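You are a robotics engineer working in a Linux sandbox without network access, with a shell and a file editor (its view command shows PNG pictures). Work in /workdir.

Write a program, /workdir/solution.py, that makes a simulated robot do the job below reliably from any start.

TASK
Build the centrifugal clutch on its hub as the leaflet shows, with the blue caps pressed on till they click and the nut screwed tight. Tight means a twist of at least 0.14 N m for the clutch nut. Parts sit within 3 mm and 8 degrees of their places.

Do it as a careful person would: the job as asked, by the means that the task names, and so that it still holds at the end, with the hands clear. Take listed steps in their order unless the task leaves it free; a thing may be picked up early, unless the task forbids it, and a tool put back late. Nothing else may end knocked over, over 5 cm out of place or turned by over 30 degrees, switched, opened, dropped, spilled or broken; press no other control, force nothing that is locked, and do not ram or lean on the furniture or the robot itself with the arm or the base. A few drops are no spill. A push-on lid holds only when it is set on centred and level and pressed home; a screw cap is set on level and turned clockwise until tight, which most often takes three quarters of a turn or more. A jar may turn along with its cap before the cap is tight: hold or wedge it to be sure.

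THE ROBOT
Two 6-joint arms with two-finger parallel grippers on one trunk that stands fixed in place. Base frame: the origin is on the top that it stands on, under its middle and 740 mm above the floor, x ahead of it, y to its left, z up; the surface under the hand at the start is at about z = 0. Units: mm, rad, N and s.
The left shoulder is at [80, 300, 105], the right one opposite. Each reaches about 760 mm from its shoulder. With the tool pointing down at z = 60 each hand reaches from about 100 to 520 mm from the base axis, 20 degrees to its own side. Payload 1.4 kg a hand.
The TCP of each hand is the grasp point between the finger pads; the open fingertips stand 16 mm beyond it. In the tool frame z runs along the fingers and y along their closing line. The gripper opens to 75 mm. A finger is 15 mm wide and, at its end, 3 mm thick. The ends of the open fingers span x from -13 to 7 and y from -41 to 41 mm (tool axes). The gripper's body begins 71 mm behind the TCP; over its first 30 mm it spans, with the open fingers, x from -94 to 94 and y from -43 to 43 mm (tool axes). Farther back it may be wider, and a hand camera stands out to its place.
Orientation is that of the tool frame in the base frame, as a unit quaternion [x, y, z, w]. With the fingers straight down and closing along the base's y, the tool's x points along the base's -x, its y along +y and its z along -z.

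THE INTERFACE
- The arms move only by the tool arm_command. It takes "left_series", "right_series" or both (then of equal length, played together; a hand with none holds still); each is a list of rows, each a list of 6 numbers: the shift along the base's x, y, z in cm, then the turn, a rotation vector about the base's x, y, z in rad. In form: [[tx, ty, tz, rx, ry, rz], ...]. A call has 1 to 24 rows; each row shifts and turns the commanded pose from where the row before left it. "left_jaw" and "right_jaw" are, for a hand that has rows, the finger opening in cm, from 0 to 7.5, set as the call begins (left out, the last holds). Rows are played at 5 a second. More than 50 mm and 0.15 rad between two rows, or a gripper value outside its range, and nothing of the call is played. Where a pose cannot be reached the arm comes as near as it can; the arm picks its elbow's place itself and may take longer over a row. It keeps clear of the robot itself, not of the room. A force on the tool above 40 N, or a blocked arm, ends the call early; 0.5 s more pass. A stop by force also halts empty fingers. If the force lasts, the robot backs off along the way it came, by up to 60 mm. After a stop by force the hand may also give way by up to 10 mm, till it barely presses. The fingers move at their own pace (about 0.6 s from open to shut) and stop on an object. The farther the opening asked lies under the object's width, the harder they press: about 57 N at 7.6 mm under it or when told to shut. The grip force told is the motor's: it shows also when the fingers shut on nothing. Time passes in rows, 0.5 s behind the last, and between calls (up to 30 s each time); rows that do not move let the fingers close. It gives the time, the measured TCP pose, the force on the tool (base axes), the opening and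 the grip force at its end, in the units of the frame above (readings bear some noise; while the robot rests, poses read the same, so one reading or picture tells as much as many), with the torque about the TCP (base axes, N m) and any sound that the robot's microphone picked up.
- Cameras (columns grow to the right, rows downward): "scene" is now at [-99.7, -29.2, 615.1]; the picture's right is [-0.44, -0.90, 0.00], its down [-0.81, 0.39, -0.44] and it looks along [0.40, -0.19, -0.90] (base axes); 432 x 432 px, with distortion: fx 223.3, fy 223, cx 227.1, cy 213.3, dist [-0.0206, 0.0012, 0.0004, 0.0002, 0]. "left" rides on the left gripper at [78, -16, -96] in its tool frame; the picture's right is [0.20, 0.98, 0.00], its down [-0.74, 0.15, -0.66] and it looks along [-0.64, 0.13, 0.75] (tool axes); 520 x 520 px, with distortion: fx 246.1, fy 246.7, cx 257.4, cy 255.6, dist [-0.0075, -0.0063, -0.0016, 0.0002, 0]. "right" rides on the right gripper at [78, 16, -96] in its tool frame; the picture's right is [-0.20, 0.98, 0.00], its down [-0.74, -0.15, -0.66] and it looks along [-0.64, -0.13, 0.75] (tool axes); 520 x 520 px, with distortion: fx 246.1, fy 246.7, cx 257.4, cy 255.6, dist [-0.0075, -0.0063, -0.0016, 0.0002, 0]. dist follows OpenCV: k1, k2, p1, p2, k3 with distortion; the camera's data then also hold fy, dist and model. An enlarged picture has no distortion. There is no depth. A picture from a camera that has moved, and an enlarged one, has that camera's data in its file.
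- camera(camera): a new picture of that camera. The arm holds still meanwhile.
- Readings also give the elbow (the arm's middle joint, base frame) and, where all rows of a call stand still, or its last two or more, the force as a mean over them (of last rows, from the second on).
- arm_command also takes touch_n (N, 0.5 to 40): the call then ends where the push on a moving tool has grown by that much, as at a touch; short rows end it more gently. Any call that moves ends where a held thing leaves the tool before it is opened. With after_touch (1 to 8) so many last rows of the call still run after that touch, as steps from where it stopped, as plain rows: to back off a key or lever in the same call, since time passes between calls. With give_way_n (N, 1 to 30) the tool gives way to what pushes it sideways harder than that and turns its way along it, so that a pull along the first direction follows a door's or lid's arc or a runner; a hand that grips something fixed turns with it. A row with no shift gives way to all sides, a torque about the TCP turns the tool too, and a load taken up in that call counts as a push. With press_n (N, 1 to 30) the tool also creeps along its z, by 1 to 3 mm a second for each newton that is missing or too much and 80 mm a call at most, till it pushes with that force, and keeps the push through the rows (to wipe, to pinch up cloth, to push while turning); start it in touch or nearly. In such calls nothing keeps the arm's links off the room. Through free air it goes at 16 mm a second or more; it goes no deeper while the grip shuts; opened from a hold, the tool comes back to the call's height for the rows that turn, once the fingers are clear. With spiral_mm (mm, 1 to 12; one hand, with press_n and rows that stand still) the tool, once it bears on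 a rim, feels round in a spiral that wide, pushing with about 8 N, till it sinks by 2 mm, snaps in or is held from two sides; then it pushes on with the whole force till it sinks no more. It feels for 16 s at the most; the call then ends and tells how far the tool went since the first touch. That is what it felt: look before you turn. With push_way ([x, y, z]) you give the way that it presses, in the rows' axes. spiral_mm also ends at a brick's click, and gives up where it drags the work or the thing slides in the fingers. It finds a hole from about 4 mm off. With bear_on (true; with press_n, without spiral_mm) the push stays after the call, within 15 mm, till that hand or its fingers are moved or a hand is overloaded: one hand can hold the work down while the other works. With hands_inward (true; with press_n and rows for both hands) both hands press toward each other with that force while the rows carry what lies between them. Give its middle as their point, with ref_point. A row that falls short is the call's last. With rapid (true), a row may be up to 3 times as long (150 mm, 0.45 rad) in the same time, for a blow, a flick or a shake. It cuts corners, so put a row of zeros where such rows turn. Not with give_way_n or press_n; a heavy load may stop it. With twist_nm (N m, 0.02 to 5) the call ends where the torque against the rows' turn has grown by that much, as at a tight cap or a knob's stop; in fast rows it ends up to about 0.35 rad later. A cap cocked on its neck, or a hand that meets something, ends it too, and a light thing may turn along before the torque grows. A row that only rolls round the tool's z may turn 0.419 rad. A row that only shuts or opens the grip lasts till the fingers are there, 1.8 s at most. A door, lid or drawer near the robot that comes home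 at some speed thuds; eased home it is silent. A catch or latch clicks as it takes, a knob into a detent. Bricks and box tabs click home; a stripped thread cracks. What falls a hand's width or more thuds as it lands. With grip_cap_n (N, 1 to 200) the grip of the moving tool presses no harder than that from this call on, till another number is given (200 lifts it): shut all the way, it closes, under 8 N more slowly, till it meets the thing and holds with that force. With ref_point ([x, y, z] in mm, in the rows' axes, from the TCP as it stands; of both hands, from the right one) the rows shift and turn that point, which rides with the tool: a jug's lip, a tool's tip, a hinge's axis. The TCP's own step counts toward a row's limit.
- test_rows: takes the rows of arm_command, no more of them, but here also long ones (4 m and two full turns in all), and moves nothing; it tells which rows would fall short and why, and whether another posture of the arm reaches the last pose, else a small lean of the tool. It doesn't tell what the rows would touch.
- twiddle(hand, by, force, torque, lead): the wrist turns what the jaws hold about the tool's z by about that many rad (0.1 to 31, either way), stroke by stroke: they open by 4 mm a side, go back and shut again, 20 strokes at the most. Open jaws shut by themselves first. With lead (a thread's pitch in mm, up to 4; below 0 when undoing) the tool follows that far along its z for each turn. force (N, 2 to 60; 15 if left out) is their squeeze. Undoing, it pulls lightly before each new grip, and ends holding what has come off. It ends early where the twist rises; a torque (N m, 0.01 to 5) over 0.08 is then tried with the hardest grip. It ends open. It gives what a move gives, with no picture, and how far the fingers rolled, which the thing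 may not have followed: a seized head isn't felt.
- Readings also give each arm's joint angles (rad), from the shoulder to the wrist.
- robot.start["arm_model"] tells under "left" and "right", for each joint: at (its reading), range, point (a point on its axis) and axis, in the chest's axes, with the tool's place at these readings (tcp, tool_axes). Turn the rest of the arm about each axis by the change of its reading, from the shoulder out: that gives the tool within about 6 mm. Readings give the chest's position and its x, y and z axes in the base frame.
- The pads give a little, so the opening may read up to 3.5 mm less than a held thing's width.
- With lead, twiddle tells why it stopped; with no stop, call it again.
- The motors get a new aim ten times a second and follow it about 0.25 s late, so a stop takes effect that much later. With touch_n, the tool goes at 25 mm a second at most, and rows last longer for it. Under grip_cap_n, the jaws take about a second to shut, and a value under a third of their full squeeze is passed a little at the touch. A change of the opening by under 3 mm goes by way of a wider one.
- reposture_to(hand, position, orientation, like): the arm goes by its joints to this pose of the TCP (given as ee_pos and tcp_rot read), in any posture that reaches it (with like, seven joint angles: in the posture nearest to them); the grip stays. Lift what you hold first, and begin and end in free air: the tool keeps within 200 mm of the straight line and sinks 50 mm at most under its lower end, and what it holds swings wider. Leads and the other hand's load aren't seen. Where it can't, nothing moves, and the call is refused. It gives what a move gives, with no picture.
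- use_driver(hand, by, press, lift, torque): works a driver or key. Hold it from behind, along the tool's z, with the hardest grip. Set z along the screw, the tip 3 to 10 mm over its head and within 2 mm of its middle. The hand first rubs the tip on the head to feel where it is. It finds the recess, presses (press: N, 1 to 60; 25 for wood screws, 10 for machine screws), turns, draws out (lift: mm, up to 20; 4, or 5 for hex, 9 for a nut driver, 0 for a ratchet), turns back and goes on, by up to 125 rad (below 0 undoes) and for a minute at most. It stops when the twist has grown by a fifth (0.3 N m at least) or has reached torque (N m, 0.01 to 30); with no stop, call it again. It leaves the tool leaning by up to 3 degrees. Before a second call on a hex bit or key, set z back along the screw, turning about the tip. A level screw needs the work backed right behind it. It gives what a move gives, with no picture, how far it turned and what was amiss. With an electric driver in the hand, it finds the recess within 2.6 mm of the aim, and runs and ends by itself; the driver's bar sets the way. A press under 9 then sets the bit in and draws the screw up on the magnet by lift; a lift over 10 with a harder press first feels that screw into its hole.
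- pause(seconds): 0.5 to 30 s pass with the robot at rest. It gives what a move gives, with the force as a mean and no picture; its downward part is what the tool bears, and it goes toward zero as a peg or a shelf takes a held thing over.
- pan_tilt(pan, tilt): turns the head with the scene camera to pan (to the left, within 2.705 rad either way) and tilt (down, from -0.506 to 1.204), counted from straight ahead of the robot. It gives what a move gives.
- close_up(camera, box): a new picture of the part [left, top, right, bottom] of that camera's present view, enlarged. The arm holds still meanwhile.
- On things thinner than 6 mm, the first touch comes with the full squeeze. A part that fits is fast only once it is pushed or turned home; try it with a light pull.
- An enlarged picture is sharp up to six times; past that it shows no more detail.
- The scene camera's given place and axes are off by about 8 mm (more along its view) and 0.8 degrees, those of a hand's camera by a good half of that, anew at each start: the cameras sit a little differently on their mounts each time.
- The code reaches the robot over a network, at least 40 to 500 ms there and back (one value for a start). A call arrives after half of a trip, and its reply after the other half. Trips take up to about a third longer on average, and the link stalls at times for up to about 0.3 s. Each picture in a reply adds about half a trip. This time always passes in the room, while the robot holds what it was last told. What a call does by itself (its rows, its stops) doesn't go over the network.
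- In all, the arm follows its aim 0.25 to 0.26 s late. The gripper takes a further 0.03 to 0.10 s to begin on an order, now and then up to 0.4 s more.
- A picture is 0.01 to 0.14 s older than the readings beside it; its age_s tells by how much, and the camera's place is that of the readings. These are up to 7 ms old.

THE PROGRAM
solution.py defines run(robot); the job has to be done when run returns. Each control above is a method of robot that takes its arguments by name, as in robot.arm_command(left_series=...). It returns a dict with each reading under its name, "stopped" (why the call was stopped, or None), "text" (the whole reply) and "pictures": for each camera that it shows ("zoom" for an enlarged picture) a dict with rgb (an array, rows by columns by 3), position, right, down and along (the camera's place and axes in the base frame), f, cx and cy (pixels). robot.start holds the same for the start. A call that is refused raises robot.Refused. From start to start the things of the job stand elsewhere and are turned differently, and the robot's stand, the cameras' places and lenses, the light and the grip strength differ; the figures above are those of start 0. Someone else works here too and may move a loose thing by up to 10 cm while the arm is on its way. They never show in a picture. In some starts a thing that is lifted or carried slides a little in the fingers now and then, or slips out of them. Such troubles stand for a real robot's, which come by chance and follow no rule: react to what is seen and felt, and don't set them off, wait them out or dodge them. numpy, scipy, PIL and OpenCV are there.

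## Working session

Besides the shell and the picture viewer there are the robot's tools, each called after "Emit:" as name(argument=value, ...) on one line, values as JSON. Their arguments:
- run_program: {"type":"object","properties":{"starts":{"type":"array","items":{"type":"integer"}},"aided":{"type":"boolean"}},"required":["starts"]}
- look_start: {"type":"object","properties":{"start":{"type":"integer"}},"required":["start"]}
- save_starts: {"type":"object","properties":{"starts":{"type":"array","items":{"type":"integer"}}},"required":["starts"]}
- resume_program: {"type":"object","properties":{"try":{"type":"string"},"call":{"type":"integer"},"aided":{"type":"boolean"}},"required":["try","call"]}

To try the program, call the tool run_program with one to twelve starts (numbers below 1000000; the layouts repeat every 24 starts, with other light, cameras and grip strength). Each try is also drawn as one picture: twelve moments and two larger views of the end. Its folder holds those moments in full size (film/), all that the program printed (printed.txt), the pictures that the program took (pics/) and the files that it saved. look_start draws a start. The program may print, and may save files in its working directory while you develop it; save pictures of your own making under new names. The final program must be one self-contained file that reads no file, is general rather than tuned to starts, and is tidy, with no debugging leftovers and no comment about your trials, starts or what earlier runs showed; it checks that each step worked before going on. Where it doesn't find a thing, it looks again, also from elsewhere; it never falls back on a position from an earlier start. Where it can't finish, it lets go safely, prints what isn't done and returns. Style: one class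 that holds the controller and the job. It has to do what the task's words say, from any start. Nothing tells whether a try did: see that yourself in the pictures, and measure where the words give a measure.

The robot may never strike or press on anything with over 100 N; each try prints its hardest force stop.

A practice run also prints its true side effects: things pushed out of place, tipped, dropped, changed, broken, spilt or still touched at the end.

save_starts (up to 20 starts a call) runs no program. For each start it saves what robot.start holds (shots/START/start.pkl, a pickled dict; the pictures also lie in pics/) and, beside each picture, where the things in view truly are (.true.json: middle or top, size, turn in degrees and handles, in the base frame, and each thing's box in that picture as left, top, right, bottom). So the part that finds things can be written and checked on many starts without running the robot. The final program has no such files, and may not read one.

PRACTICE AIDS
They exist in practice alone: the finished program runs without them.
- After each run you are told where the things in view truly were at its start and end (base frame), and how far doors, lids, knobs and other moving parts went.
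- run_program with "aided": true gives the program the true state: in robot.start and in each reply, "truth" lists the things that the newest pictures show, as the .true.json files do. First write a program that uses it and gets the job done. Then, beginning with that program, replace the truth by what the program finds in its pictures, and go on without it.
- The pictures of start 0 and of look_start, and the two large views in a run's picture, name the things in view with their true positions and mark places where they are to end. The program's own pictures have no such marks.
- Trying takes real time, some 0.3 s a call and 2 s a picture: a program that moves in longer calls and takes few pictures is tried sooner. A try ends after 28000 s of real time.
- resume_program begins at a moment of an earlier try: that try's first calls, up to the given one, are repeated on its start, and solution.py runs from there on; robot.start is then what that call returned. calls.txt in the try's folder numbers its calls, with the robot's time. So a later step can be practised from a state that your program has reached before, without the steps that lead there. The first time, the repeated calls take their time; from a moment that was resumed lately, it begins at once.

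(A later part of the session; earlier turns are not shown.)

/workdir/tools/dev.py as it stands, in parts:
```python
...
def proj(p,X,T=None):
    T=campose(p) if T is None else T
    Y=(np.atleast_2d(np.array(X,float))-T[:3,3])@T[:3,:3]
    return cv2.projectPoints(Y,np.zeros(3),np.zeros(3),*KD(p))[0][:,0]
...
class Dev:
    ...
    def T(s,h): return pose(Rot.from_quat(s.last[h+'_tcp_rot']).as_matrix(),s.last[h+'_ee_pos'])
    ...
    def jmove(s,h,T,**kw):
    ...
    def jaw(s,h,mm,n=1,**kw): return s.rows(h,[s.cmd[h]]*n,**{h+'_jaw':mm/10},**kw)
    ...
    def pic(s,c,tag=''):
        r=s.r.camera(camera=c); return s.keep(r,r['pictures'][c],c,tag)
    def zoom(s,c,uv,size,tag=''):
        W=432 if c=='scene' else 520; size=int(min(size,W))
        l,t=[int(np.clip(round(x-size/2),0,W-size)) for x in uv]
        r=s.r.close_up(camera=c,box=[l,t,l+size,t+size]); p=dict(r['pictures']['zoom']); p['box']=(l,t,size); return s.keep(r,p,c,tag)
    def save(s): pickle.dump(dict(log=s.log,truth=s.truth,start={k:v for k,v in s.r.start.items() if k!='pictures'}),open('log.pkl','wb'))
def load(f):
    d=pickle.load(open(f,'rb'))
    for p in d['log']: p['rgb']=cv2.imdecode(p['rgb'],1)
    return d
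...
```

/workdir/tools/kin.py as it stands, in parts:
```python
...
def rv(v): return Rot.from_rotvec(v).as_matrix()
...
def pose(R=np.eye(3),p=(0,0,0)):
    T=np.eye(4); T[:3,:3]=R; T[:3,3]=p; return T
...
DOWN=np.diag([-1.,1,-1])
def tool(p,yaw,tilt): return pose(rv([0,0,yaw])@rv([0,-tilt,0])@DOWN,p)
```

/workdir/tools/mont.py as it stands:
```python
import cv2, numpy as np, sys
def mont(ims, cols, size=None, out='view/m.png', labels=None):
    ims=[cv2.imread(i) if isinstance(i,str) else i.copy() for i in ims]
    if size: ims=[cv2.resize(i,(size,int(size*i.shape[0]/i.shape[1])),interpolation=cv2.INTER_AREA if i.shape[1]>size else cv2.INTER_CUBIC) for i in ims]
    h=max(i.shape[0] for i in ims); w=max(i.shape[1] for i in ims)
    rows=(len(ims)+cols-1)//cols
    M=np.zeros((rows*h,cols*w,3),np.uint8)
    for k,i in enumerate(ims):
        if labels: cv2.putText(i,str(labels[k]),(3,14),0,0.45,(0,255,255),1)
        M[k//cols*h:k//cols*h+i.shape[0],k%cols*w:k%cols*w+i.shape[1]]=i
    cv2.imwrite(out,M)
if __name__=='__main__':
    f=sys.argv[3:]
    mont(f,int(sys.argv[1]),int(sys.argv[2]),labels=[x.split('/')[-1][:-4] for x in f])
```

Emit:
run_program(starts=[12,13,14,15,16,17,18,19,20,21,22,23], aided=true)

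```text
start 12: the program ran to its end; ended at 97 s after 85 calls; force stops 0; side effects: none; picture: runs/008_start12/film.png
truly, at the start (base frame, mm): clutch shoe middle [137.0, 31.0, 8.0], turned -158.0 degrees; rubber damper middle [289.0, 313.0, 16.0], turned -23.0 degrees; clutch shoe middle [448.0, 138.0, 8.0], turned -111.0 degrees; bronze pivot bush middle [309.0, 157.0, 6.0], turned -175.0 degrees; rubber damper middle [414.0, 303.0, 7.0], turned -119.0 degrees; clutch shoe middle [502.0, -182.0, 8.0], turned 54.0 degrees; side plate middle [229.0, -111.0, 6.0], turned -133.0 degrees; needle bearing middle [395.0, -46.0, 24.0], turned 72.0 degrees; sprocket drum middle [374.0, -333.0, 24.0], turned 41.0 degrees; thrust washer middle [316.0, 240.0, 16.0], turned -95.0 degrees; blue retaining cap middle [360.0, 167.0, 5.0], turned 103.0 degrees; blue retaining cap middle [271.0, 440.0, 5.0], turned -164.0 degrees; clutch nut middle [340.0, -52.0, 8.0], turned 73.0 degrees; clutch leaflet middle [615.0, 130.0, 133.0], turned -90.0 degrees; cylinder head middle [445.0, -555.0, 12.0], turned -90.0 degrees; gasket set carton middle [675.0, -430.0, 55.0], turned -94.0 degrees
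truly, at the end (base frame, mm): bronze pivot bush middle [206.0, 26.0, 8.0], turned 101.0 degrees; rubber damper middle [260.0, 257.0, 16.0], turned 114.0 degrees; clutch shoe middle [137.0, 31.0, 8.0], turned -158.0 degrees; bronze pivot bush middle [275.0, 208.0, 17.0], turned 168.0 degrees; rubber damper middle [289.0, 313.0, 16.0], turned -23.0 degrees; clutch shoe middle [448.0, 138.0, 8.0], turned -111.0 degrees; bronze pivot bush middle [309.0, 157.0, 6.0], turned -175.0 degrees; rubber damper middle [414.0, 303.0, 7.0], turned -119.0 degrees; clutch shoe middle [502.0, -182.0, 8.0], turned 54.0 degrees; side plate middle [229.0, -111.0, 6.0], turned -133.0 degrees; needle bearing middle [395.0, -46.0, 24.0], turned 72.0 degrees; sprocket drum middle [374.0, -333.0, 24.0], turned 41.0 degrees; thrust washer middle [316.0, 240.0, 16.0], turned -95.0 degrees; blue retaining cap middle [360.0, 167.0, 5.0], turned 103.0 degrees; blue retaining cap middle [277.0, 136.0, 13.0], turned -119.0 degrees; clutch nut middle [340.0, -52.0, 8.0], turned 73.0 degrees

start 13: the program ran to its end; ended at 107 s after 86 calls; force stops 0; side effects: none; picture: runs/008_start13/film.png
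truly, at the start (base frame, mm): clutch shoe middle [173.0, -92.0, 8.0], turned -63.0 degrees; clutch shoe middle [435.0, -104.0, 8.0], turned 68.0 degrees; clutch shoe middle [393.0, -209.0, 8.0], turned -109.0 degrees; side plate middle [228.0, -382.0, 6.0], turned 23.0 degrees; needle bearing middle [128.0, 25.0, 24.0], turned -89.0 degrees; sprocket drum middle [434.0, -425.0, 24.0], turned -10.0 degrees; thrust washer middle [325.0, 107.0, 11.0], turned -125.0 degrees; blue retaining cap middle [305.0, 186.0, 14.0], turned -32.0 degrees; blue retaining cap middle [490.0, 238.0, 5.0], turned -26.0 degrees; blue retaining cap middle [276.0, 329.0, 5.0], turned 18.0 degrees; clutch nut middle [213.0, 126.0, 17.0], turned -92.0 degrees; hand cleaner tin middle [665.0, 320.0, 50.0], turned -100.0 degrees; clutch leaflet middle [607.0, -102.0, 133.0], turned -90.0 degrees; rusty recoil spring middle [570.0, 570.0, 7.0], turned -90.0 degrees; scrap tray middle [170.0, 565.0, 14.0], turned -90.0 degrees; gasket set carton middle [675.0, -580.0, 55.0], turned -94.0 degrees
truly, at the end (base frame, mm): bronze pivot bush middle [291.0, 21.0, 8.0], turned 145.0 degrees; clutch shoe middle [173.0, -92.0, 8.0], turned -63.0 degrees; bronze pivot bush middle [473.0, 3.0, 8.0], turned -60.0 degrees; rubber damper middle [427.0, 8.0, 7.0], turned -102.0 degrees; clutch shoe middle [435.0, -104.0, 8.0], turned 68.0 degrees; bronze pivot bush middle [206.0, -225.0, 8.0], turned 113.0 degrees; rubber damper middle [329.0, 17.0, 7.0], turned 138.0 degrees; clutch shoe middle [393.0, -209.0, 8.0], turned -109.0 degrees; side plate middle [228.0, -382.0, 6.0], turned 23.0 degrees; needle bearing middle [128.0, 25.0, 24.0], turned -89.0 degrees; sprocket drum middle [434.0, -425.0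, 24.0], turned -10.0 degrees; thrust washer middle [325.0, 107.0, 11.0], turned -125.0 degrees; clutch nut middle [213.0, 126.0, 17.0], turned -92.0 degrees; scrap tray middle [170.0, 565.0, 14.0], turned -90.0 degrees; clutch leaflet middle [607.0, -102.0, 133.0], turned -90.0 degrees; thick head washer middle [345.0, -693.0, 19.0], turned -90.0 degrees

start 14: the program ran to its end; ended at 106 s after 90 calls; force stops 0; side effects: none; picture: runs/008_start14/film.png
truly, at the start (base frame, mm): clutch shoe middle [414.0, 273.0, 8.0], turned 75.0 degrees; clutch shoe middle [47.0, 158.0, 8.0], turned -113.0 degrees; rubber damper middle [29.0, 561.0, 7.0], turned 167.0 degrees; clutch shoe middle [357.0, 138.0, 8.0], turned 29.0 degrees; side plate middle [150.0, 45.0, 6.0], turned 101.0 degrees; needle bearing middle [449.0, 204.0, 24.0], turned -51.0 degrees; sprocket drum middle [373.0, 22.0, 24.0], turned 87.0 degrees; thrust washer middle [267.0, 517.0, 11.0], turned -68.0 degrees; blue retaining cap middle [31.0, 477.0, 5.0], turned 147.0 degrees; clutch nut middle [379.0, 395.0, 8.0], turned -108.0 degrees; cylinder head middle [395.0, -305.0, 12.0], turned -90.0 degrees; thick head washer middle [295.0, -293.0, 19.0], turned -90.0 degrees; thick head washer middle [295.0, -341.0, 19.0], turned -90.0 degrees; finned cylinder middle [395.0, -422.0, 28.0], turned -90.0 degrees; thick head washer middle [295.0, -389.0, 19.0], turned -90.0 degrees; clutch leaflet middle [579.0, 320.0, 133.0], turned -90.0 degrees
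truly, at the end (base frame, mm): rubber damper middle [215.0, 689.0, 7.0], turned 50.0 degrees; clutch shoe middle [414.0, 273.0, 8.0], turned 75.0 degrees; rubber damper middle [75.0, 604.0, 7.0], turned -168.0 degrees; clutch shoe middle [47.0, 158.0, 8.0], turned -113.0 degrees; rubber damper middle [29.0, 561.0, 7.0], turned 167.0 degrees; clutch shoe middle [357.0, 138.0, 8.0], turned 29.0 degrees; side plate middle [150.0, 45.0, 6.0], turned 101.0 degrees; needle bearing middle [449.0, 204.0, 24.0], turned -51.0 degrees; sprocket drum middle [373.0, 22.0, 24.0], turned 87.0 degrees; thrust washer middle [267.0, 517.0, 11.0], turned -68.0 degrees; blue retaining cap middle [31.0, 477.0, 5.0], turned 147.0 degrees; blue retaining cap middle [207.0, 419.0, 5.0], turned 36.0 degrees; clutch nut middle [379.0, 395.0, 8.0], turned -108.0 degrees; copper head gasket middle [208.0, -310.0, 18.0], turned -90.0 degrees; thick head washer middle [295.0, -293.0, 19.0], turned -90.0 degrees; thick head washer middle [295.0, -341.0, 19.0], turned -90.0 degrees

start 15: the program ran to its end; ended at 83 s after 87 calls; force stops 0; side effects: none; picture: runs/008_start15/film.png
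truly, at the start (base frame, mm): bronze pivot bush middle [413.0, 94.0, 8.0], turned -87.0 degrees; clutch shoe middle [126.0, -81.0, 8.0], turned -119.0 degrees; rubber damper middle [308.0, 346.0, 7.0], turned -132.0 degrees; clutch shoe middle [377.0, -224.0, 8.0], turned 84.0 degrees; rubber damper middle [343.0, -134.0, 7.0], turned 159.0 degrees; clutch shoe middle [478.0, -119.0, 8.0], turned 88.0 degrees; side plate middle [276.0, -305.0, 6.0], turned -176.0 degrees; needle bearing middle [227.0, -11.0, 24.0], turned -13.0 degrees; sprocket drum middle [497.0, -327.0, 24.0], turned 95.0 degrees; thrust washer middle [252.0, 162.0, 11.0], turned -69.0 degrees; blue retaining cap middle [397.0, 356.0, 5.0], turned 136.0 degrees; clutch nut middle [134.0, 153.0, 8.0], turned -116.0 degrees; hand cleaner tin middle [665.0, 370.0, 50.0], turned -100.0 degrees; clutch leaflet middle [629.0, -30.0, 133.0], turned -90.0 degrees; gasket set carton middle [675.0, -530.0, 55.0], turned -94.0 degrees; cylinder head middle [445.0, -655.0, 12.0], turned -90.0 degrees
truly, at the end (base frame, mm): clutch shoe middle [126.0, -81.0, 8.0], turned -119.0 degrees; bronze pivot bush middle [267.0, 82.0, 8.0], turned 131.0 degrees; clutch shoe middle [377.0, -224.0, 8.0], turned 84.0 degrees; rubber damper middle [343.0, -134.0, 7.0], turned 159.0 degrees; clutch shoe middle [478.0, -119.0, 8.0], turned 88.0 degrees; side plate middle [276.0, -305.0, 6.0], turned -176.0 degrees; needle bearing middle [227.0, -11.0, 24.0], turned -13.0 degrees; sprocket drum middle [497.0, -327.0, 24.0], turned 95.0 degrees; thrust washer middle [252.0, 162.0, 11.0], turned -69.0 degrees; blue retaining cap middle [202.0, -95.0, 5.0], turned -36.0 degrees; clutch nut middle [134.0, 153.0, 8.0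], turned -116.0 degrees; scrap tray middle [170.0, 615.0, 14.0], turned -90.0 degrees; copper head gasket middle [258.0, -660.0, 18.0], turned -90.0 degrees; thick head washer middle [345.0, -643.0, 19.0], turned -90.0 degrees; thick head washer middle [345.0, -691.0, 19.0], turned -90.0 degrees; cylinder head middle [445.0, -655.0, 12.0], turned -90.0 degrees

start 16: the program ran to its end; ended at 98 s after 85 calls; force stops 0; side effects: none; picture: runs/008_start16/film.png
truly, at the start (base frame, mm): rubber damper middle [427.0, 115.0, 7.0], turned 151.0 degrees; clutch shoe middle [178.0, -266.0, 8.0], turned -84.0 degrees; rubber damper middle [329.0, -269.0, 7.0], turned 115.0 degrees; clutch shoe middle [188.0, 10.0, 8.0], turned 126.0 degrees; clutch shoe middle [471.0, 27.0, 8.0], turned 82.0 degrees; side plate middle [297.0, -422.0, 6.0], turned 37.0 degrees; needle bearing middle [324.0, 102.0, 33.0], turned -123.0 degrees; sprocket drum middle [453.0, -476.0, 24.0], turned -167.0 degrees; thrust washer middle [272.0, 42.0, 15.0], turned -88.0 degrees; blue retaining cap middle [333.0, 289.0, 5.0], turned -120.0 degrees; blue retaining cap middle [496.0, 143.0, 5.0], turned -123.0 degrees; blue retaining cap middle [438.0, -133.0, 5.0], turned -73.0 degrees; clutch nut middle [467.0, -69.0, 8.0], turned -172.0 degrees; hand cleaner tin middle [665.0, 270.0, 50.0], turned -100.0 degrees; rusty recoil spring middle [570.0, 520.0, 7.0], turned -90.0 degrees; clutch leaflet middle [623.0, -79.0, 133.0], turned -90.0 degrees
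truly, at the end (base frame, mm): rubber damper middle [427.0, 115.0, 7.0], turned 151.0 degrees; clutch shoe middle [178.0, -266.0, 8.0], turned -84.0 degrees; bronze pivot bush middle [146.0, 235.0, 8.0], turned 43.0 degrees; rubber damper middle [329.0, -269.0, 7.0], turned 115.0 degrees; clutch shoe middle [188.0, 10.0, 8.0], turned 126.0 degrees; bronze pivot bush middle [302.0, 159.0, 17.0], turned -165.0 degrees; clutch shoe middle [471.0, 27.0, 8.0], turned 82.0 degrees; side plate middle [297.0, -422.0, 6.0], turned 37.0 degrees; needle bearing middle [324.0, 102.0, 33.0], turned -123.0 degrees; sprocket drum middle [453.0, -476.0, 24.0], turned -167.0 degrees; thrust washer middle [272.0, 42.0, 15.0], turned -88.0 degrees; blue retaining cap middle [496.0, 143.0, 5.0], turned -123.0 degrees; blue retaining cap middle [438.0, -133.0, 5.0], turned -73.0 degrees; clutch nut middle [467.0, -69.0, 8.0], turned -172.0 degrees; scrap tray middle [170.0, 515.0, 14.0], turned -90.0 degrees; clutch leaflet middle [623.0, -79.0, 133.0], turned -90.0 degrees

start 17: the program ran to its end; ended at 73 s after 87 calls; force stops 0; side effects: none; picture: runs/008_start17/film.png
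truly, at the start (base frame, mm): rubber damper middle [194.0, 58.0, 6.0], turned -91.0 degrees; clutch shoe middle [197.0, -229.0, 8.0], turned -29.0 degrees; bronze pivot bush middle [241.0, 313.0, 8.0], turned -2.0 degrees; clutch shoe middle [190.0, -75.0, 8.0], turned -64.0 degrees; clutch shoe middle [195.0, -457.0, 8.0], turned -62.0 degrees; side plate middle [310.0, -442.0, 6.0], turned 80.0 degrees; needle bearing middle [428.0, -102.0, 24.0], turned -38.0 degrees; sprocket drum middle [448.0, -280.0, 24.0], turned -179.0 degrees; thrust washer middle [341.0, 54.0, 11.0], turned -93.0 degrees; blue retaining cap middle [413.0, -181.0, 5.0], turned 147.0 degrees; blue retaining cap middle [444.0, 81.0, 5.0], turned 86.0 degrees; clutch nut middle [476.0, -179.0, 8.0], turned 6.0 degrees; hand cleaner tin middle [665.0, 270.0, 50.0], turned -100.0 degrees; clutch leaflet middle [619.0, -108.0, 133.0], turned -89.0 degrees; rusty recoil spring middle [570.0, 520.0, 7.0], turned -90.0 degrees; scrap tray middle [170.0, 515.0, 14.0], turned -90.0 degrees
truly, at the end (base frame, mm): bronze pivot bush middle [291.0, 163.0, 17.0], turned -135.0 degrees; rubber damper middle [194.0, 58.0, 6.0], turned -91.0 degrees; clutch shoe middle [197.0, -229.0, 8.0], turned -29.0 degrees; bronze pivot bush middle [241.0, 313.0, 8.0], turned -2.0 degrees; rubber damper middle [286.0, -15.0, 7.0], turned -114.0 degrees; clutch shoe middle [190.0, -75.0, 8.0], turned -64.0 degrees; bronze pivot bush middle [446.0, -52.0, 8.0], turned 119.0 degrees; rubber damper middle [272.0, 78.0, 16.0], turned -157.0 degrees; clutch shoe middle [195.0, -457.0, 8.0], turned -62.0 degrees; side plate middle [310.0, -442.0, 6.0], turned 80.0 degrees; needle bearing middle [428.0, -102.0,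 24.0], turned -38.0 degrees; sprocket drum middle [448.0, -280.0, 24.0], turned -179.0 degrees; thrust washer middle [341.0, 54.0, 11.0], turned -93.0 degrees; blue retaining cap middle [413.0, -181.0, 5.0], turned 147.0 degrees; blue retaining cap middle [350.0, 95.0, 14.0], turned 174.0 degrees; blue retaining cap middle [444.0, 81.0, 5.0], turned 86.0 degrees

start 18: the program ran to its end; ended at 87 s after 89 calls; force stops 0; side effects: none; picture: runs/008_start18/film.png
truly, at the start (base frame, mm): clutch shoe middle [277.0, 32.0, 8.0], turned -29.0 degrees; bronze pivot bush middle [209.0, 578.0, 8.0], turned -109.0 degrees; rubber damper middle [427.0, 117.0, 7.0], turned 65.0 degrees; clutch shoe middle [118.0, 40.0, 8.0], turned -19.0 degrees; bronze pivot bush middle [293.0, 284.0, 8.0], turned -114.0 degrees; clutch shoe middle [374.0, 13.0, 8.0], turned 92.0 degrees; side plate middle [89.0, -110.0, 6.0], turned -162.0 degrees; needle bearing middle [444.0, 174.0, 24.0], turned 108.0 degrees; sprocket drum middle [356.0, -132.0, 24.0], turned 67.0 degrees; thrust washer middle [259.0, 373.0, 11.0], turned -86.0 degrees; blue retaining cap middle [449.0, 442.0, 5.0], turned -15.0 degrees; clutch nut middle [418.0, 240.0, 8.0], turned 17.0 degrees; thick head washer middle [345.0, -443.0, 19.0], turned -90.0 degrees; cylinder head middle [445.0, -455.0, 12.0], turned -90.0 degrees; thick head washer middle [345.0, -491.0, 19.0], turned -90.0 degrees; copper head gasket middle [258.0, -460.0, 18.0], turned -90.0 degrees
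truly, at the end (base frame, mm): bronze pivot bush middle [297.0, 600.0, 8.0], turned 103.0 degrees; rubber damper middle [201.0, 226.0, 7.0], turned -101.0 degrees; clutch shoe middle [277.0, 32.0, 8.0], turned -29.0 degrees; rubber damper middle [427.0, 117.0, 7.0], turned 65.0 degrees; clutch shoe middle [118.0, 40.0, 8.0], turned -19.0 degrees; bronze pivot bush middle [293.0, 284.0, 8.0], turned -114.0 degrees; rubber damper middle [121.0, 191.0, 7.0], turned -97.0 degrees; clutch shoe middle [374.0, 13.0, 8.0], turned 92.0 degrees; side plate middle [89.0, -110.0, 6.0], turned -162.0 degrees; needle bearing middle [444.0, 174.0, 24.0], turned 108.0 degrees; sprocket drum middle [356.0, -132.0, 24.0], turned 67.0 degrees; thrust washer middle [259.0, 373.0, 11.0], turned -86.0 degrees; blue retaining cap middle [174.0, 299.0, 5.0], turned -38.0 degrees; clutch nut middle [418.0, 240.0, 8.0], turned 17.0 degrees; copper head gasket middle [258.0, -460.0, 18.0], turned -90.0 degrees; thick head washer middle [345.0, -443.0, 19.0], turned -90.0 degrees

start 19: the program ran to its end; ended at 115 s after 80 calls; force stops 0; side effects: none; picture: runs/008_start19/film.png
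truly, at the start (base frame, mm): clutch shoe middle [362.0, -195.0, 8.0], turned 87.0 degrees; clutch shoe middle [416.0, -323.0, 8.0], turned -62.0 degrees; bronze pivot bush middle [416.0, 293.0, 8.0], turned 138.0 degrees; clutch shoe middle [174.0, -54.0, 8.0], turned 68.0 degrees; side plate middle [259.0, -238.0, 6.0], turned 171.0 degrees; needle bearing middle [76.0, 106.0, 24.0], turned -53.0 degrees; sprocket drum middle [207.0, -409.0, 24.0], turned -108.0 degrees; thrust washer middle [326.0, 145.0, 15.0], turned -57.0 degrees; blue retaining cap middle [321.0, 203.0, 14.0], turned 152.0 degrees; blue retaining cap middle [424.0, 126.0, 5.0], turned -107.0 degrees; clutch nut middle [440.0, -64.0, 8.0], turned -133.0 degrees; hand cleaner tin middle [665.0, 370.0, 50.0], turned -100.0 degrees; clutch leaflet middle [617.0, -18.0, 133.0], turned -88.0 degrees; gasket set carton middle [675.0, -530.0, 55.0], turned -94.0 degrees; cylinder head middle [445.0, -655.0, 12.0], turned -90.0 degrees; rusty recoil spring middle [570.0, 620.0, 7.0], turned -90.0 degrees
truly, at the end (base frame, mm): bronze pivot bush middle [258.0, 182.0, 17.0], turned -47.0 degrees; clutch shoe middle [362.0, -195.0, 8.0], turned 87.0 degrees; bronze pivot bush middle [410.0, 43.0, 8.0], turned 151.0 degrees; rubber damper middle [230.0, 28.0, 6.0], turned -92.0 degrees; clutch shoe middle [416.0, -323.0, 8.0], turned -62.0 degrees; bronze pivot bush middle [416.0, 293.0, 8.0], turned 138.0 degrees; clutch shoe middle [174.0, -54.0, 8.0], turned 68.0 degrees; side plate middle [259.0, -238.0, 6.0], turned 171.0 degrees; needle bearing middle [76.0, 106.0, 24.0], turned -53.0 degrees; sprocket drum middle [207.0, -409.0, 24.0], turned -108.0 degrees; thrust washer middle [326.0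, 145.0, 15.0], turned -57.0 degrees; blue retaining cap middle [321.0, 203.0, 14.0], turned 152.0 degrees; blue retaining cap middle [424.0, 126.0, 5.0], turned -107.0 degrees; blue retaining cap middle [257.0, 64.0, 5.0], turned 36.0 degrees; clutch nut middle [440.0, -64.0, 8.0], turned -133.0 degrees; scrap tray middle [170.0, 615.0, 14.0], turned -90.0 degrees

start 20: the program ran to its end; ended at 80 s after 87 calls; force stops 0; side effects: none; picture: runs/008_start20/film.png
truly, at the start (base frame, mm): bronze pivot bush middle [416.0, 331.0, 8.0], turned -140.0 degrees; clutch shoe middle [332.0, -189.0, 8.0], turned -1.0 degrees; clutch shoe middle [440.0, 170.0, 8.0], turned -147.0 degrees; bronze pivot bush middle [439.0, -74.0, 8.0], turned 36.0 degrees; clutch shoe middle [172.0, -63.0, 8.0], turned -179.0 degrees; side plate middle [177.0, -206.0, 6.0], turned -21.0 degrees; needle bearing middle [154.0, 172.0, 24.0], turned 74.0 degrees; sprocket drum middle [419.0, -356.0, 24.0], turned 98.0 degrees; thrust washer middle [294.0, 175.0, 15.0], turned -91.0 degrees; blue retaining cap middle [400.0, -130.0, 5.0], turned -26.0 degrees; blue retaining cap middle [356.0, 200.0, 14.0], turned -49.0 degrees; clutch nut middle [242.0, 68.0, 8.0], turned 84.0 degrees; hand cleaner tin middle [665.0, 370.0, 50.0], turned -100.0 degrees; clutch leaflet middle [605.0, 51.0, 133.0], turned -89.0 degrees; gasket set carton middle [675.0, -530.0, 55.0], turned -94.0 degrees; cylinder head middle [445.0, -655.0, 12.0], turned -90.0 degrees
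truly, at the end (base frame, mm): clutch shoe middle [332.0, -189.0, 8.0], turned -1.0 degrees; clutch shoe middle [440.0, 170.0, 8.0], turned -147.0 degrees; bronze pivot bush middle [439.0, -74.0, 8.0], turned 36.0 degrees; clutch shoe middle [172.0, -63.0, 8.0], turned -179.0 degrees; side plate middle [177.0, -206.0, 6.0], turned -21.0 degrees; needle bearing middle [154.0, 172.0, 24.0], turned 74.0 degrees; sprocket drum middle [419.0, -356.0, 24.0], turned 98.0 degrees; thrust washer middle [294.0, 175.0, 15.0], turned -91.0 degrees; blue retaining cap middle [400.0, -130.0, 5.0], turned -26.0 degrees; clutch nut middle [242.0, 68.0, 8.0], turned 84.0 degrees; scrap tray middle [170.0, 615.0, 14.0], turned -90.0 degrees; copper head gasket middle [258.0, -660.0, 18.0], turned -90.0 degrees; thick head washer middle [345.0, -643.0, 19.0], turned -90.0 degrees; thick head washer middle [345.0, -691.0, 19.0], turned -90.0 degrees; cylinder head middle [445.0, -655.0, 12.0], turned -90.0 degrees; clutch leaflet middle [605.0, 51.0, 133.0], turned -89.0 degrees

start 21: the program ran to its end; ended at 82 s after 84 calls; force stops 0; side effects: none; picture: runs/008_start21/film.png
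truly, at the start (base frame, mm): clutch shoe middle [202.0, -305.0, 8.0], turned -59.0 degrees; clutch shoe middle [422.0, -196.0, 8.0], turned 98.0 degrees; bronze pivot bush middle [425.0, -122.0, 8.0], turned -64.0 degrees; clutch shoe middle [171.0, -187.0, 8.0], turned 141.0 degrees; side plate middle [125.0, -454.0, 6.0], turned 32.0 degrees; needle bearing middle [413.0, 250.0, 24.0], turned 45.0 degrees; sprocket drum middle [320.0, -449.0, 24.0], turned 9.0 degrees; thrust washer middle [304.0, 71.0, 15.0], turned -54.0 degrees; blue retaining cap middle [317.0, -234.0, 5.0], turned 27.0 degrees; clutch nut middle [452.0, 81.0, 8.0], turned -96.0 degrees; clutch leaflet middle [596.0, -122.0, 133.0], turned -90.0 degrees; hand cleaner tin middle [665.0, 270.0, 50.0], turned -100.0 degrees; rusty recoil spring middle [570.0, 520.0, 7.0], turned -90.0 degrees; scrap tray middle [170.0, 515.0, 14.0], turned -90.0 degrees; gasket set carton middle [675.0, -630.0, 55.0], turned -94.0 degrees
truly, at the end (base frame, mm): bronze pivot bush middle [262.0, 62.0, 17.0], turned -26.0 degrees; rubber damper middle [202.0, -126.0, 7.0], turned -91.0 degrees; clutch shoe middle [202.0, -305.0, 8.0], turned -59.0 degrees; bronze pivot bush middle [420.0, -10.0, 8.0], turned -164.0 degrees; rubber damper middle [150.0, -21.0, 7.0], turned -77.0 degrees; clutch shoe middle [422.0, -196.0, 8.0], turned 98.0 degrees; bronze pivot bush middle [425.0, -122.0, 8.0], turned -64.0 degrees; rubber damper middle [243.0, -27.0, 7.0], turned -157.0 degrees; clutch shoe middle [171.0, -187.0, 8.0], turned 141.0 degrees; side plate middle [125.0, -454.0, 6.0], turned 32.0 degrees; needle bearing middle [413.0, 250.0, 24.0], turned 45.0 degrees; sprocket drum middle [320.0, -449.0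, 24.0], turned 9.0 degrees; thrust washer middle [304.0, 71.0, 15.0], turned -54.0 degrees; blue retaining cap middle [317.0, -234.0, 5.0], turned 27.0 degrees; blue retaining cap middle [413.0, 50.0, 5.0], turned 156.0 degrees; clutch nut middle [452.0, 81.0, 8.0], turned -96.0 degrees

start 22: the program ran to its end; ended at 86 s after 86 calls; force stops 0; side effects: none; picture: runs/008_start22/film.png
truly, at the start (base frame, mm): bronze pivot bush middle [103.0, 178.0, 8.0], turned 98.0 degrees; clutch shoe middle [165.0, -275.0, 8.0], turned -154.0 degrees; rubber damper middle [338.0, 320.0, 7.0], turned 31.0 degrees; clutch shoe middle [464.0, -42.0, 8.0], turned -39.0 degrees; clutch shoe middle [415.0, -309.0, 8.0], turned -31.0 degrees; side plate middle [287.0, -564.0, 6.0], turned -31.0 degrees; needle bearing middle [311.0, 79.0, 33.0], turned 167.0 degrees; sprocket drum middle [447.0, -447.0, 24.0], turned 49.0 degrees; thrust washer middle [298.0, 30.0, 19.0], turned -90.0 degrees; blue retaining cap middle [204.0, 254.0, 5.0], turned 167.0 degrees; clutch nut middle [152.0, -39.0, 8.0], turned -43.0 degrees; hand cleaner tin middle [665.0, 270.0, 50.0], turned -100.0 degrees; rusty recoil spring middle [570.0, 520.0, 7.0], turned -90.0 degrees; clutch leaflet middle [626.0, -91.0, 133.0], turned -90.0 degrees; scrap tray middle [170.0, 515.0, 14.0], turned -90.0 degrees; gasket set carton middle [675.0, -630.0, 55.0], turned -94.0 degrees
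truly, at the end (base frame, mm): rubber damper middle [176.0, -88.0, 7.0], turned -177.0 degrees; clutch shoe middle [165.0, -275.0, 8.0], turned -154.0 degrees; bronze pivot bush middle [106.0, -107.0, 8.0], turned 10.0 degrees; clutch shoe middle [464.0, -42.0, 8.0], turned -39.0 degrees; bronze pivot bush middle [235.0, -239.0, 8.0], turned 126.0 degrees; clutch shoe middle [415.0, -309.0, 8.0], turned -31.0 degrees; side plate middle [287.0, -564.0, 6.0], turned -31.0 degrees; needle bearing middle [311.0, 79.0, 33.0], turned 167.0 degrees; sprocket drum middle [447.0, -447.0, 24.0], turned 49.0 degrees; thrust washer middle [298.0, 30.0, 19.0], turned -90.0 degrees; blue retaining cap middle [396.0, -33.0, 5.0], turned 174.0 degrees; blue retaining cap middle [182.0, -142.0, 5.0], turned -74.0 degrees; clutch nut middle [152.0, -39.0, 8.0], turned -43.0 degrees; scrap tray middle [170.0, 515.0, 14.0], turned -90.0 degrees; new recoil spring middle [90.0, 655.0, 7.0], turned -90.0 degrees; clutch leaflet middle [626.0, -91.0, 133.0], turned -90.0 degrees

start 23: the program ran to its end; ended at 95 s after 86 calls; force stops 0; side effects: none; picture: runs/008_start23/film.png
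truly, at the start (base frame, mm): clutch shoe middle [153.0, -255.0, 8.0], turned 88.0 degrees; rubber damper middle [397.0, 143.0, 6.0], turned -91.0 degrees; clutch shoe middle [267.0, -342.0, 8.0], turned 106.0 degrees; bronze pivot bush middle [310.0, 295.0, 8.0], turned 149.0 degrees; rubber damper middle [418.0, -122.0, 7.0], turned -86.0 degrees; clutch shoe middle [358.0, -338.0, 8.0], turned 78.0 degrees; side plate middle [132.0, -459.0, 6.0], turned 29.0 degrees; needle bearing middle [283.0, 240.0, 11.0], turned 0.0 degrees; sprocket drum middle [433.0, -523.0, 24.0], turned -151.0 degrees; thrust washer middle [293.0, 76.0, 15.0], turned -74.0 degrees; blue retaining cap middle [473.0, 40.0, 5.0], turned 28.0 degrees; clutch nut middle [446.0, 240.0, 8.0], turned 28.0 degrees; clutch leaflet middle [613.0, -125.0, 133.0], turned -91.0 degrees; hand cleaner tin middle [665.0, 270.0, 50.0], turned -100.0 degrees; rusty recoil spring middle [570.0, 520.0, 7.0], turned -90.0 degrees; scrap tray middle [170.0, 515.0, 14.0], turned -90.0 degrees
truly, at the end (base frame, mm): rubber damper middle [488.0, -5.0, 7.0], turned 114.0 degrees; clutch shoe middle [153.0, -255.0, 8.0], turned 88.0 degrees; bronze pivot bush middle [428.0, -23.0, 8.0], turned 112.0 degrees; clutch shoe middle [267.0, -342.0, 8.0], turned 106.0 degrees; rubber damper middle [418.0, -122.0, 7.0], turned -86.0 degrees; clutch shoe middle [358.0, -338.0, 8.0], turned 78.0 degrees; side plate middle [132.0, -459.0, 6.0], turned 29.0 degrees; needle bearing middle [283.0, 240.0, 11.0], turned 0.0 degrees; sprocket drum middle [433.0, -523.0, 24.0], turned -151.0 degrees; thrust washer middle [293.0, 76.0, 15.0], turned -74.0 degrees; blue retaining cap middle [182.0, -135.0, 5.0], turned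 180.0 degrees; blue retaining cap middle [178.0, -90.0, 5.0], turned -64.0 degrees; blue retaining cap middle [473.0, 40.0, 5.0], turned 28.0 degrees; clutch nut middle [446.0, 240.0, 8.0], turned 28.0 degrees; scrap tray middle [170.0, 515.0, 14.0], turned -90.0 degrees; new recoil spring middle [90.0, 655.0, 7.0], turned -90.0 degrees
```

```bash
cd /workdir; df -h . | tail -1; du -sh runs; mkdir -p data; for s in $(seq 0 23); do mv runs/00[78]_start$s/log.pkl data/s$s.pkl; done; python3 - <<'E'
import sys,json; sys.path.insert(0,'tools')
from dev import *
K={'bronze pivot bush':('bush',3),'rubber damper':('damper',3),'clutch shoe':('shoe',3),'side plate':('plate',1),'blue retaining cap':('cap',3),'needle bearing':('bearing',1),'sprocket drum':('drum',1),'thrust washer':('washer',1),'clutch nut':('nut',1)}
A={}
for s in range(24):
    d=pickle.load(open(f'data/s{s}.pkl','rb')); T=[]
    for t in d['truth'].values():
        if t['name'] in K and not any(u['name']==t['name'] and np.linalg.norm(np.subtract(u['centre'],t['centre']))<4 for u in T): T.append(t); t['kind']=K[t['name']][0]
    A[s]=T
    print(s,{k:sum(t['kind']==k for t in T) for k,n in K.values() if sum(t['kind']==k for t in T)!=n},[(t['kind'],t['tilt'],*map(int,t['centre'])) for t in T if t['tilt'] and t['kind']!='washer'],'onplate',[t['kind'] for t in T if t['foot_top_z'][0]==8 and t['kind']!='washer'],sum(p['tag']=='tile' for p in d['log']))
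pickle.dump(A,open('data/truth.pkl','wb'))
E
```

```text
/dev/vda        252G  2.2G   80G   3% /
734M	runs
0 {} [] onplate [] 15
1 {} [] onplate ['damper', 'cap'] 15
2 {} [('bush', 90, 265, 275, 6)] onplate ['damper'] 13
3 {} [] onplate ['bush'] 14
4 {'nut': 0} [] onplate ['damper'] 15
5 {} [] onplate [] 9
6 {} [] onplate [] 15
7 {} [('bush', 90, 308, 7, 6), ('bush', 90, 293, -171, 6)] onplate [] 15
8 {} [] onplate ['damper'] 17
9 {} [('cap', 180, 412, 83, 5), ('damper', 90, 250, 419, 6)] onplate [] 14
10 {} [('cap', 90, 250, 220, 7)] onplate [] 12
11 {} [('bush', 90, 396, 385, 6)] onplate [] 11
12 {} [('bush', 90, 309, 157, 6), ('cap', 180, 360, 167, 5)] onplate ['cap'] 13
13 {} [] onplate [] 14
14 {} [] onplate [] 18
15 {} [] onplate [] 15
16 {} [] onplate [] 12
17 {} [('damper', 90, 194, 58, 6)] onplate [] 15
18 {} [] onplate [] 17
19 {} [('damper', 90, 230, 28, 6)] onplate [] 8
20 {} [] onplate [] 15
21 {} [] onplate [] 12
22 {} [] onplate [] 14
23 {} [('damper', 90, 397, 143, 6), ('bearing', 90, 283, 240, 11)] onplate [] 13
```

```bash
cd /workdir
cat > solution.py <<'E'
import sys; sys.path.insert(0,'/workdir/tools')
from dev import *
def run(robot):
    d=Dev(robot); sp=robot.start['pictures']['scene']
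    B=dict(left=np.array([60,300.]),right=np.array([60,-300.]))
    for h,kind,c,size,z in [('right','drum',(451,-295,24),130,85),('right','shoe',(434,-150,8),90,50),('right','bearing',(311,-258,24),70,80),('right','nut',(264,-263,8),45,80),('right','plate',(129,-520,6),115,50),('right','damper',(179,-110,7),40,45),('right','bush',(104,-54,8),40,45),('left','cap',(250,111,14),40,55),('left','washer',(313,38,16),60,55)]:
        c=np.array(c,float); az=np.arctan2(*(c[:2]-B[h])[::-1])
        d.jmove(h,tool([*c[:2],140],az,0.3))
        for yaw,tilt,off in [(0,5,50),(0,30,5),(60,5,10),(-60,5,10)]:
            a=az+np.radians(yaw)
            T=tool([*(c[:2]+off*np.array([np.cos(a),np.sin(a)])),z+(15 if tilt>20 else 0)],a,np.radians(tilt))
            if kind=='shoe' and tilt>20: T=tool([*c[:2],z+15],az+1.2,0.5)
            if d.jmove(h,T) is None: continue
            d.jaw(h,75)
            p=d.pic(h,kind+'_all'); cc=c+0
            d.zoom(h,proj(p,cc)[0],max(87,size*246/((cc-p['position'])@p['along'])),kind)
        d.jmove(h,tool([*c[:2],140],az,0.3))
        if kind=='bush': d.jmove(h,tool([300,-300,150],0,0))
    d.jmove('left',tool([300,300,150],0,0))
    h='right'; d.jmove(h,tool([300,-300,300],0,1.0))
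    P=np.array([200,10,315.])
    for k,R in enumerate([rv([0,0,np.pi/2])@rv([0,-np.pi/2,0])@DOWN@rv([0,0,a]) for a in (np.pi/4,-np.pi/4)]):
        if d.jmove(h,pose(R,P),right_jaw=1.2) is None: continue
        d.zoom('scene',proj(sp,P+[0,-35,0])[0],72,'finger')
        d.zoom('scene',proj(sp,P+[0,-90,0])[0],150,'body')
        if k: d.jaw(h,75); d.zoom('scene',proj(sp,P+[0,-90,0])[0],150,'body')
    d.save()
E
```

```text
(no output)
```

Emit:
run_program(starts=[0], aided=true)

```text
start 0: the program ran to its end; ended at 240 s after 173 calls; force stops 0; side effects: none; picture: runs/009_start0/film.png
truly, at the start (base frame, mm): clutch shoe middle [165.0, -340.0, 8.0], turned -107.0 degrees; clutch shoe middle [434.0, -150.0, 8.0], turned 77.0 degrees; bronze pivot bush middle [255.0, 162.0, 17.0], turned -33.0 degrees; clutch shoe middle [249.0, -364.0, 8.0], turned -4.0 degrees; side plate middle [129.0, -520.0, 6.0], turned 174.0 degrees; needle bearing middle [311.0, -258.0, 24.0], turned 56.0 degrees; sprocket drum middle [451.0, -295.0, 24.0], turned 9.0 degrees; thrust washer middle [313.0, 38.0, 16.0], turned -103.0 degrees; blue retaining cap middle [250.0, 111.0, 14.0], turned -120.0 degrees; blue retaining cap middle [106.0, 170.0, 5.0], turned 134.0 degrees; clutch nut middle [264.0, -263.0, 8.0], turned 19.0 degrees; hand cleaner tin middle [665.0, 270.0, 50.0], turned -100.0 degrees; clutch leaflet middle [629.0, -130.0, 133.0], turned -90.0 degrees; rusty recoil spring middle [570.0, 520.0, 7.0], turned -90.0 degrees; scrap tray middle [170.0, 515.0, 14.0], turned -90.0 degrees; gasket set carton middle [675.0, -630.0, 55.0], turned -94.0 degrees
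truly, at the end (base frame, mm): bronze pivot bush middle [431.0, 49.0, 8.0], turned -32.0 degrees; rubber damper middle [179.0, -110.0, 7.0], turned -52.0 degrees; clutch shoe middle [165.0, -340.0, 8.0], turned -107.0 degrees; bronze pivot bush middle [104.0, -54.0, 8.0], turned -171.0 degrees; bronze pivot bush middle [255.0, 162.0, 17.0], turned -33.0 degrees; rubber damper middle [413.0, -11.0, 7.0], turned -162.0 degrees; clutch shoe middle [249.0, -364.0, 8.0], turned -4.0 degrees; side plate middle [129.0, -520.0, 6.0], turned 174.0 degrees; needle bearing middle [311.0, -258.0, 24.0], turned 56.0 degrees; thrust washer middle [313.0, 38.0, 16.0], turned -103.0 degrees; blue retaining cap middle [448.0, 11.0, 5.0], turned -28.0 degrees; blue retaining cap middle [250.0, 111.0, 14.0], turned -120.0 degrees; blue retaining cap middle [106.0, 170.0, 5.0], turned 134.0 degrees; clutch nut middle [264.0, -263.0, 8.0], turned 19.0 degrees; scrap tray middle [170.0, 515.0, 14.0], turned -90.0 degrees; hand cleaner tin middle [665.0, 270.0, 50.0], turned -100.0 degrees
```

```bash
cd /workdir; mv runs/009_start0/log.pkl data/geo.pkl; cp runs/005_start0/log.pkl data/hub0.pkl; python3 - <<'E'
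import sys; sys.path.insert(0,'tools')
from dev import *; from mont import *
d=load('data/geo.pkl')
L=[p for p in d['log'] if 'box' in p]
sel=[0,1,4,5,8,9,12,13,16,17,20,21,24,25,28,29,32,33]
mont([L[i]['rgb'][...,::-1] for i in sel],6,330,labels=sel)
mont([p['rgb'][...,::-1] for p in L[36:]],5,432,out='view/a.png')
E
```

```text
(no output)
```

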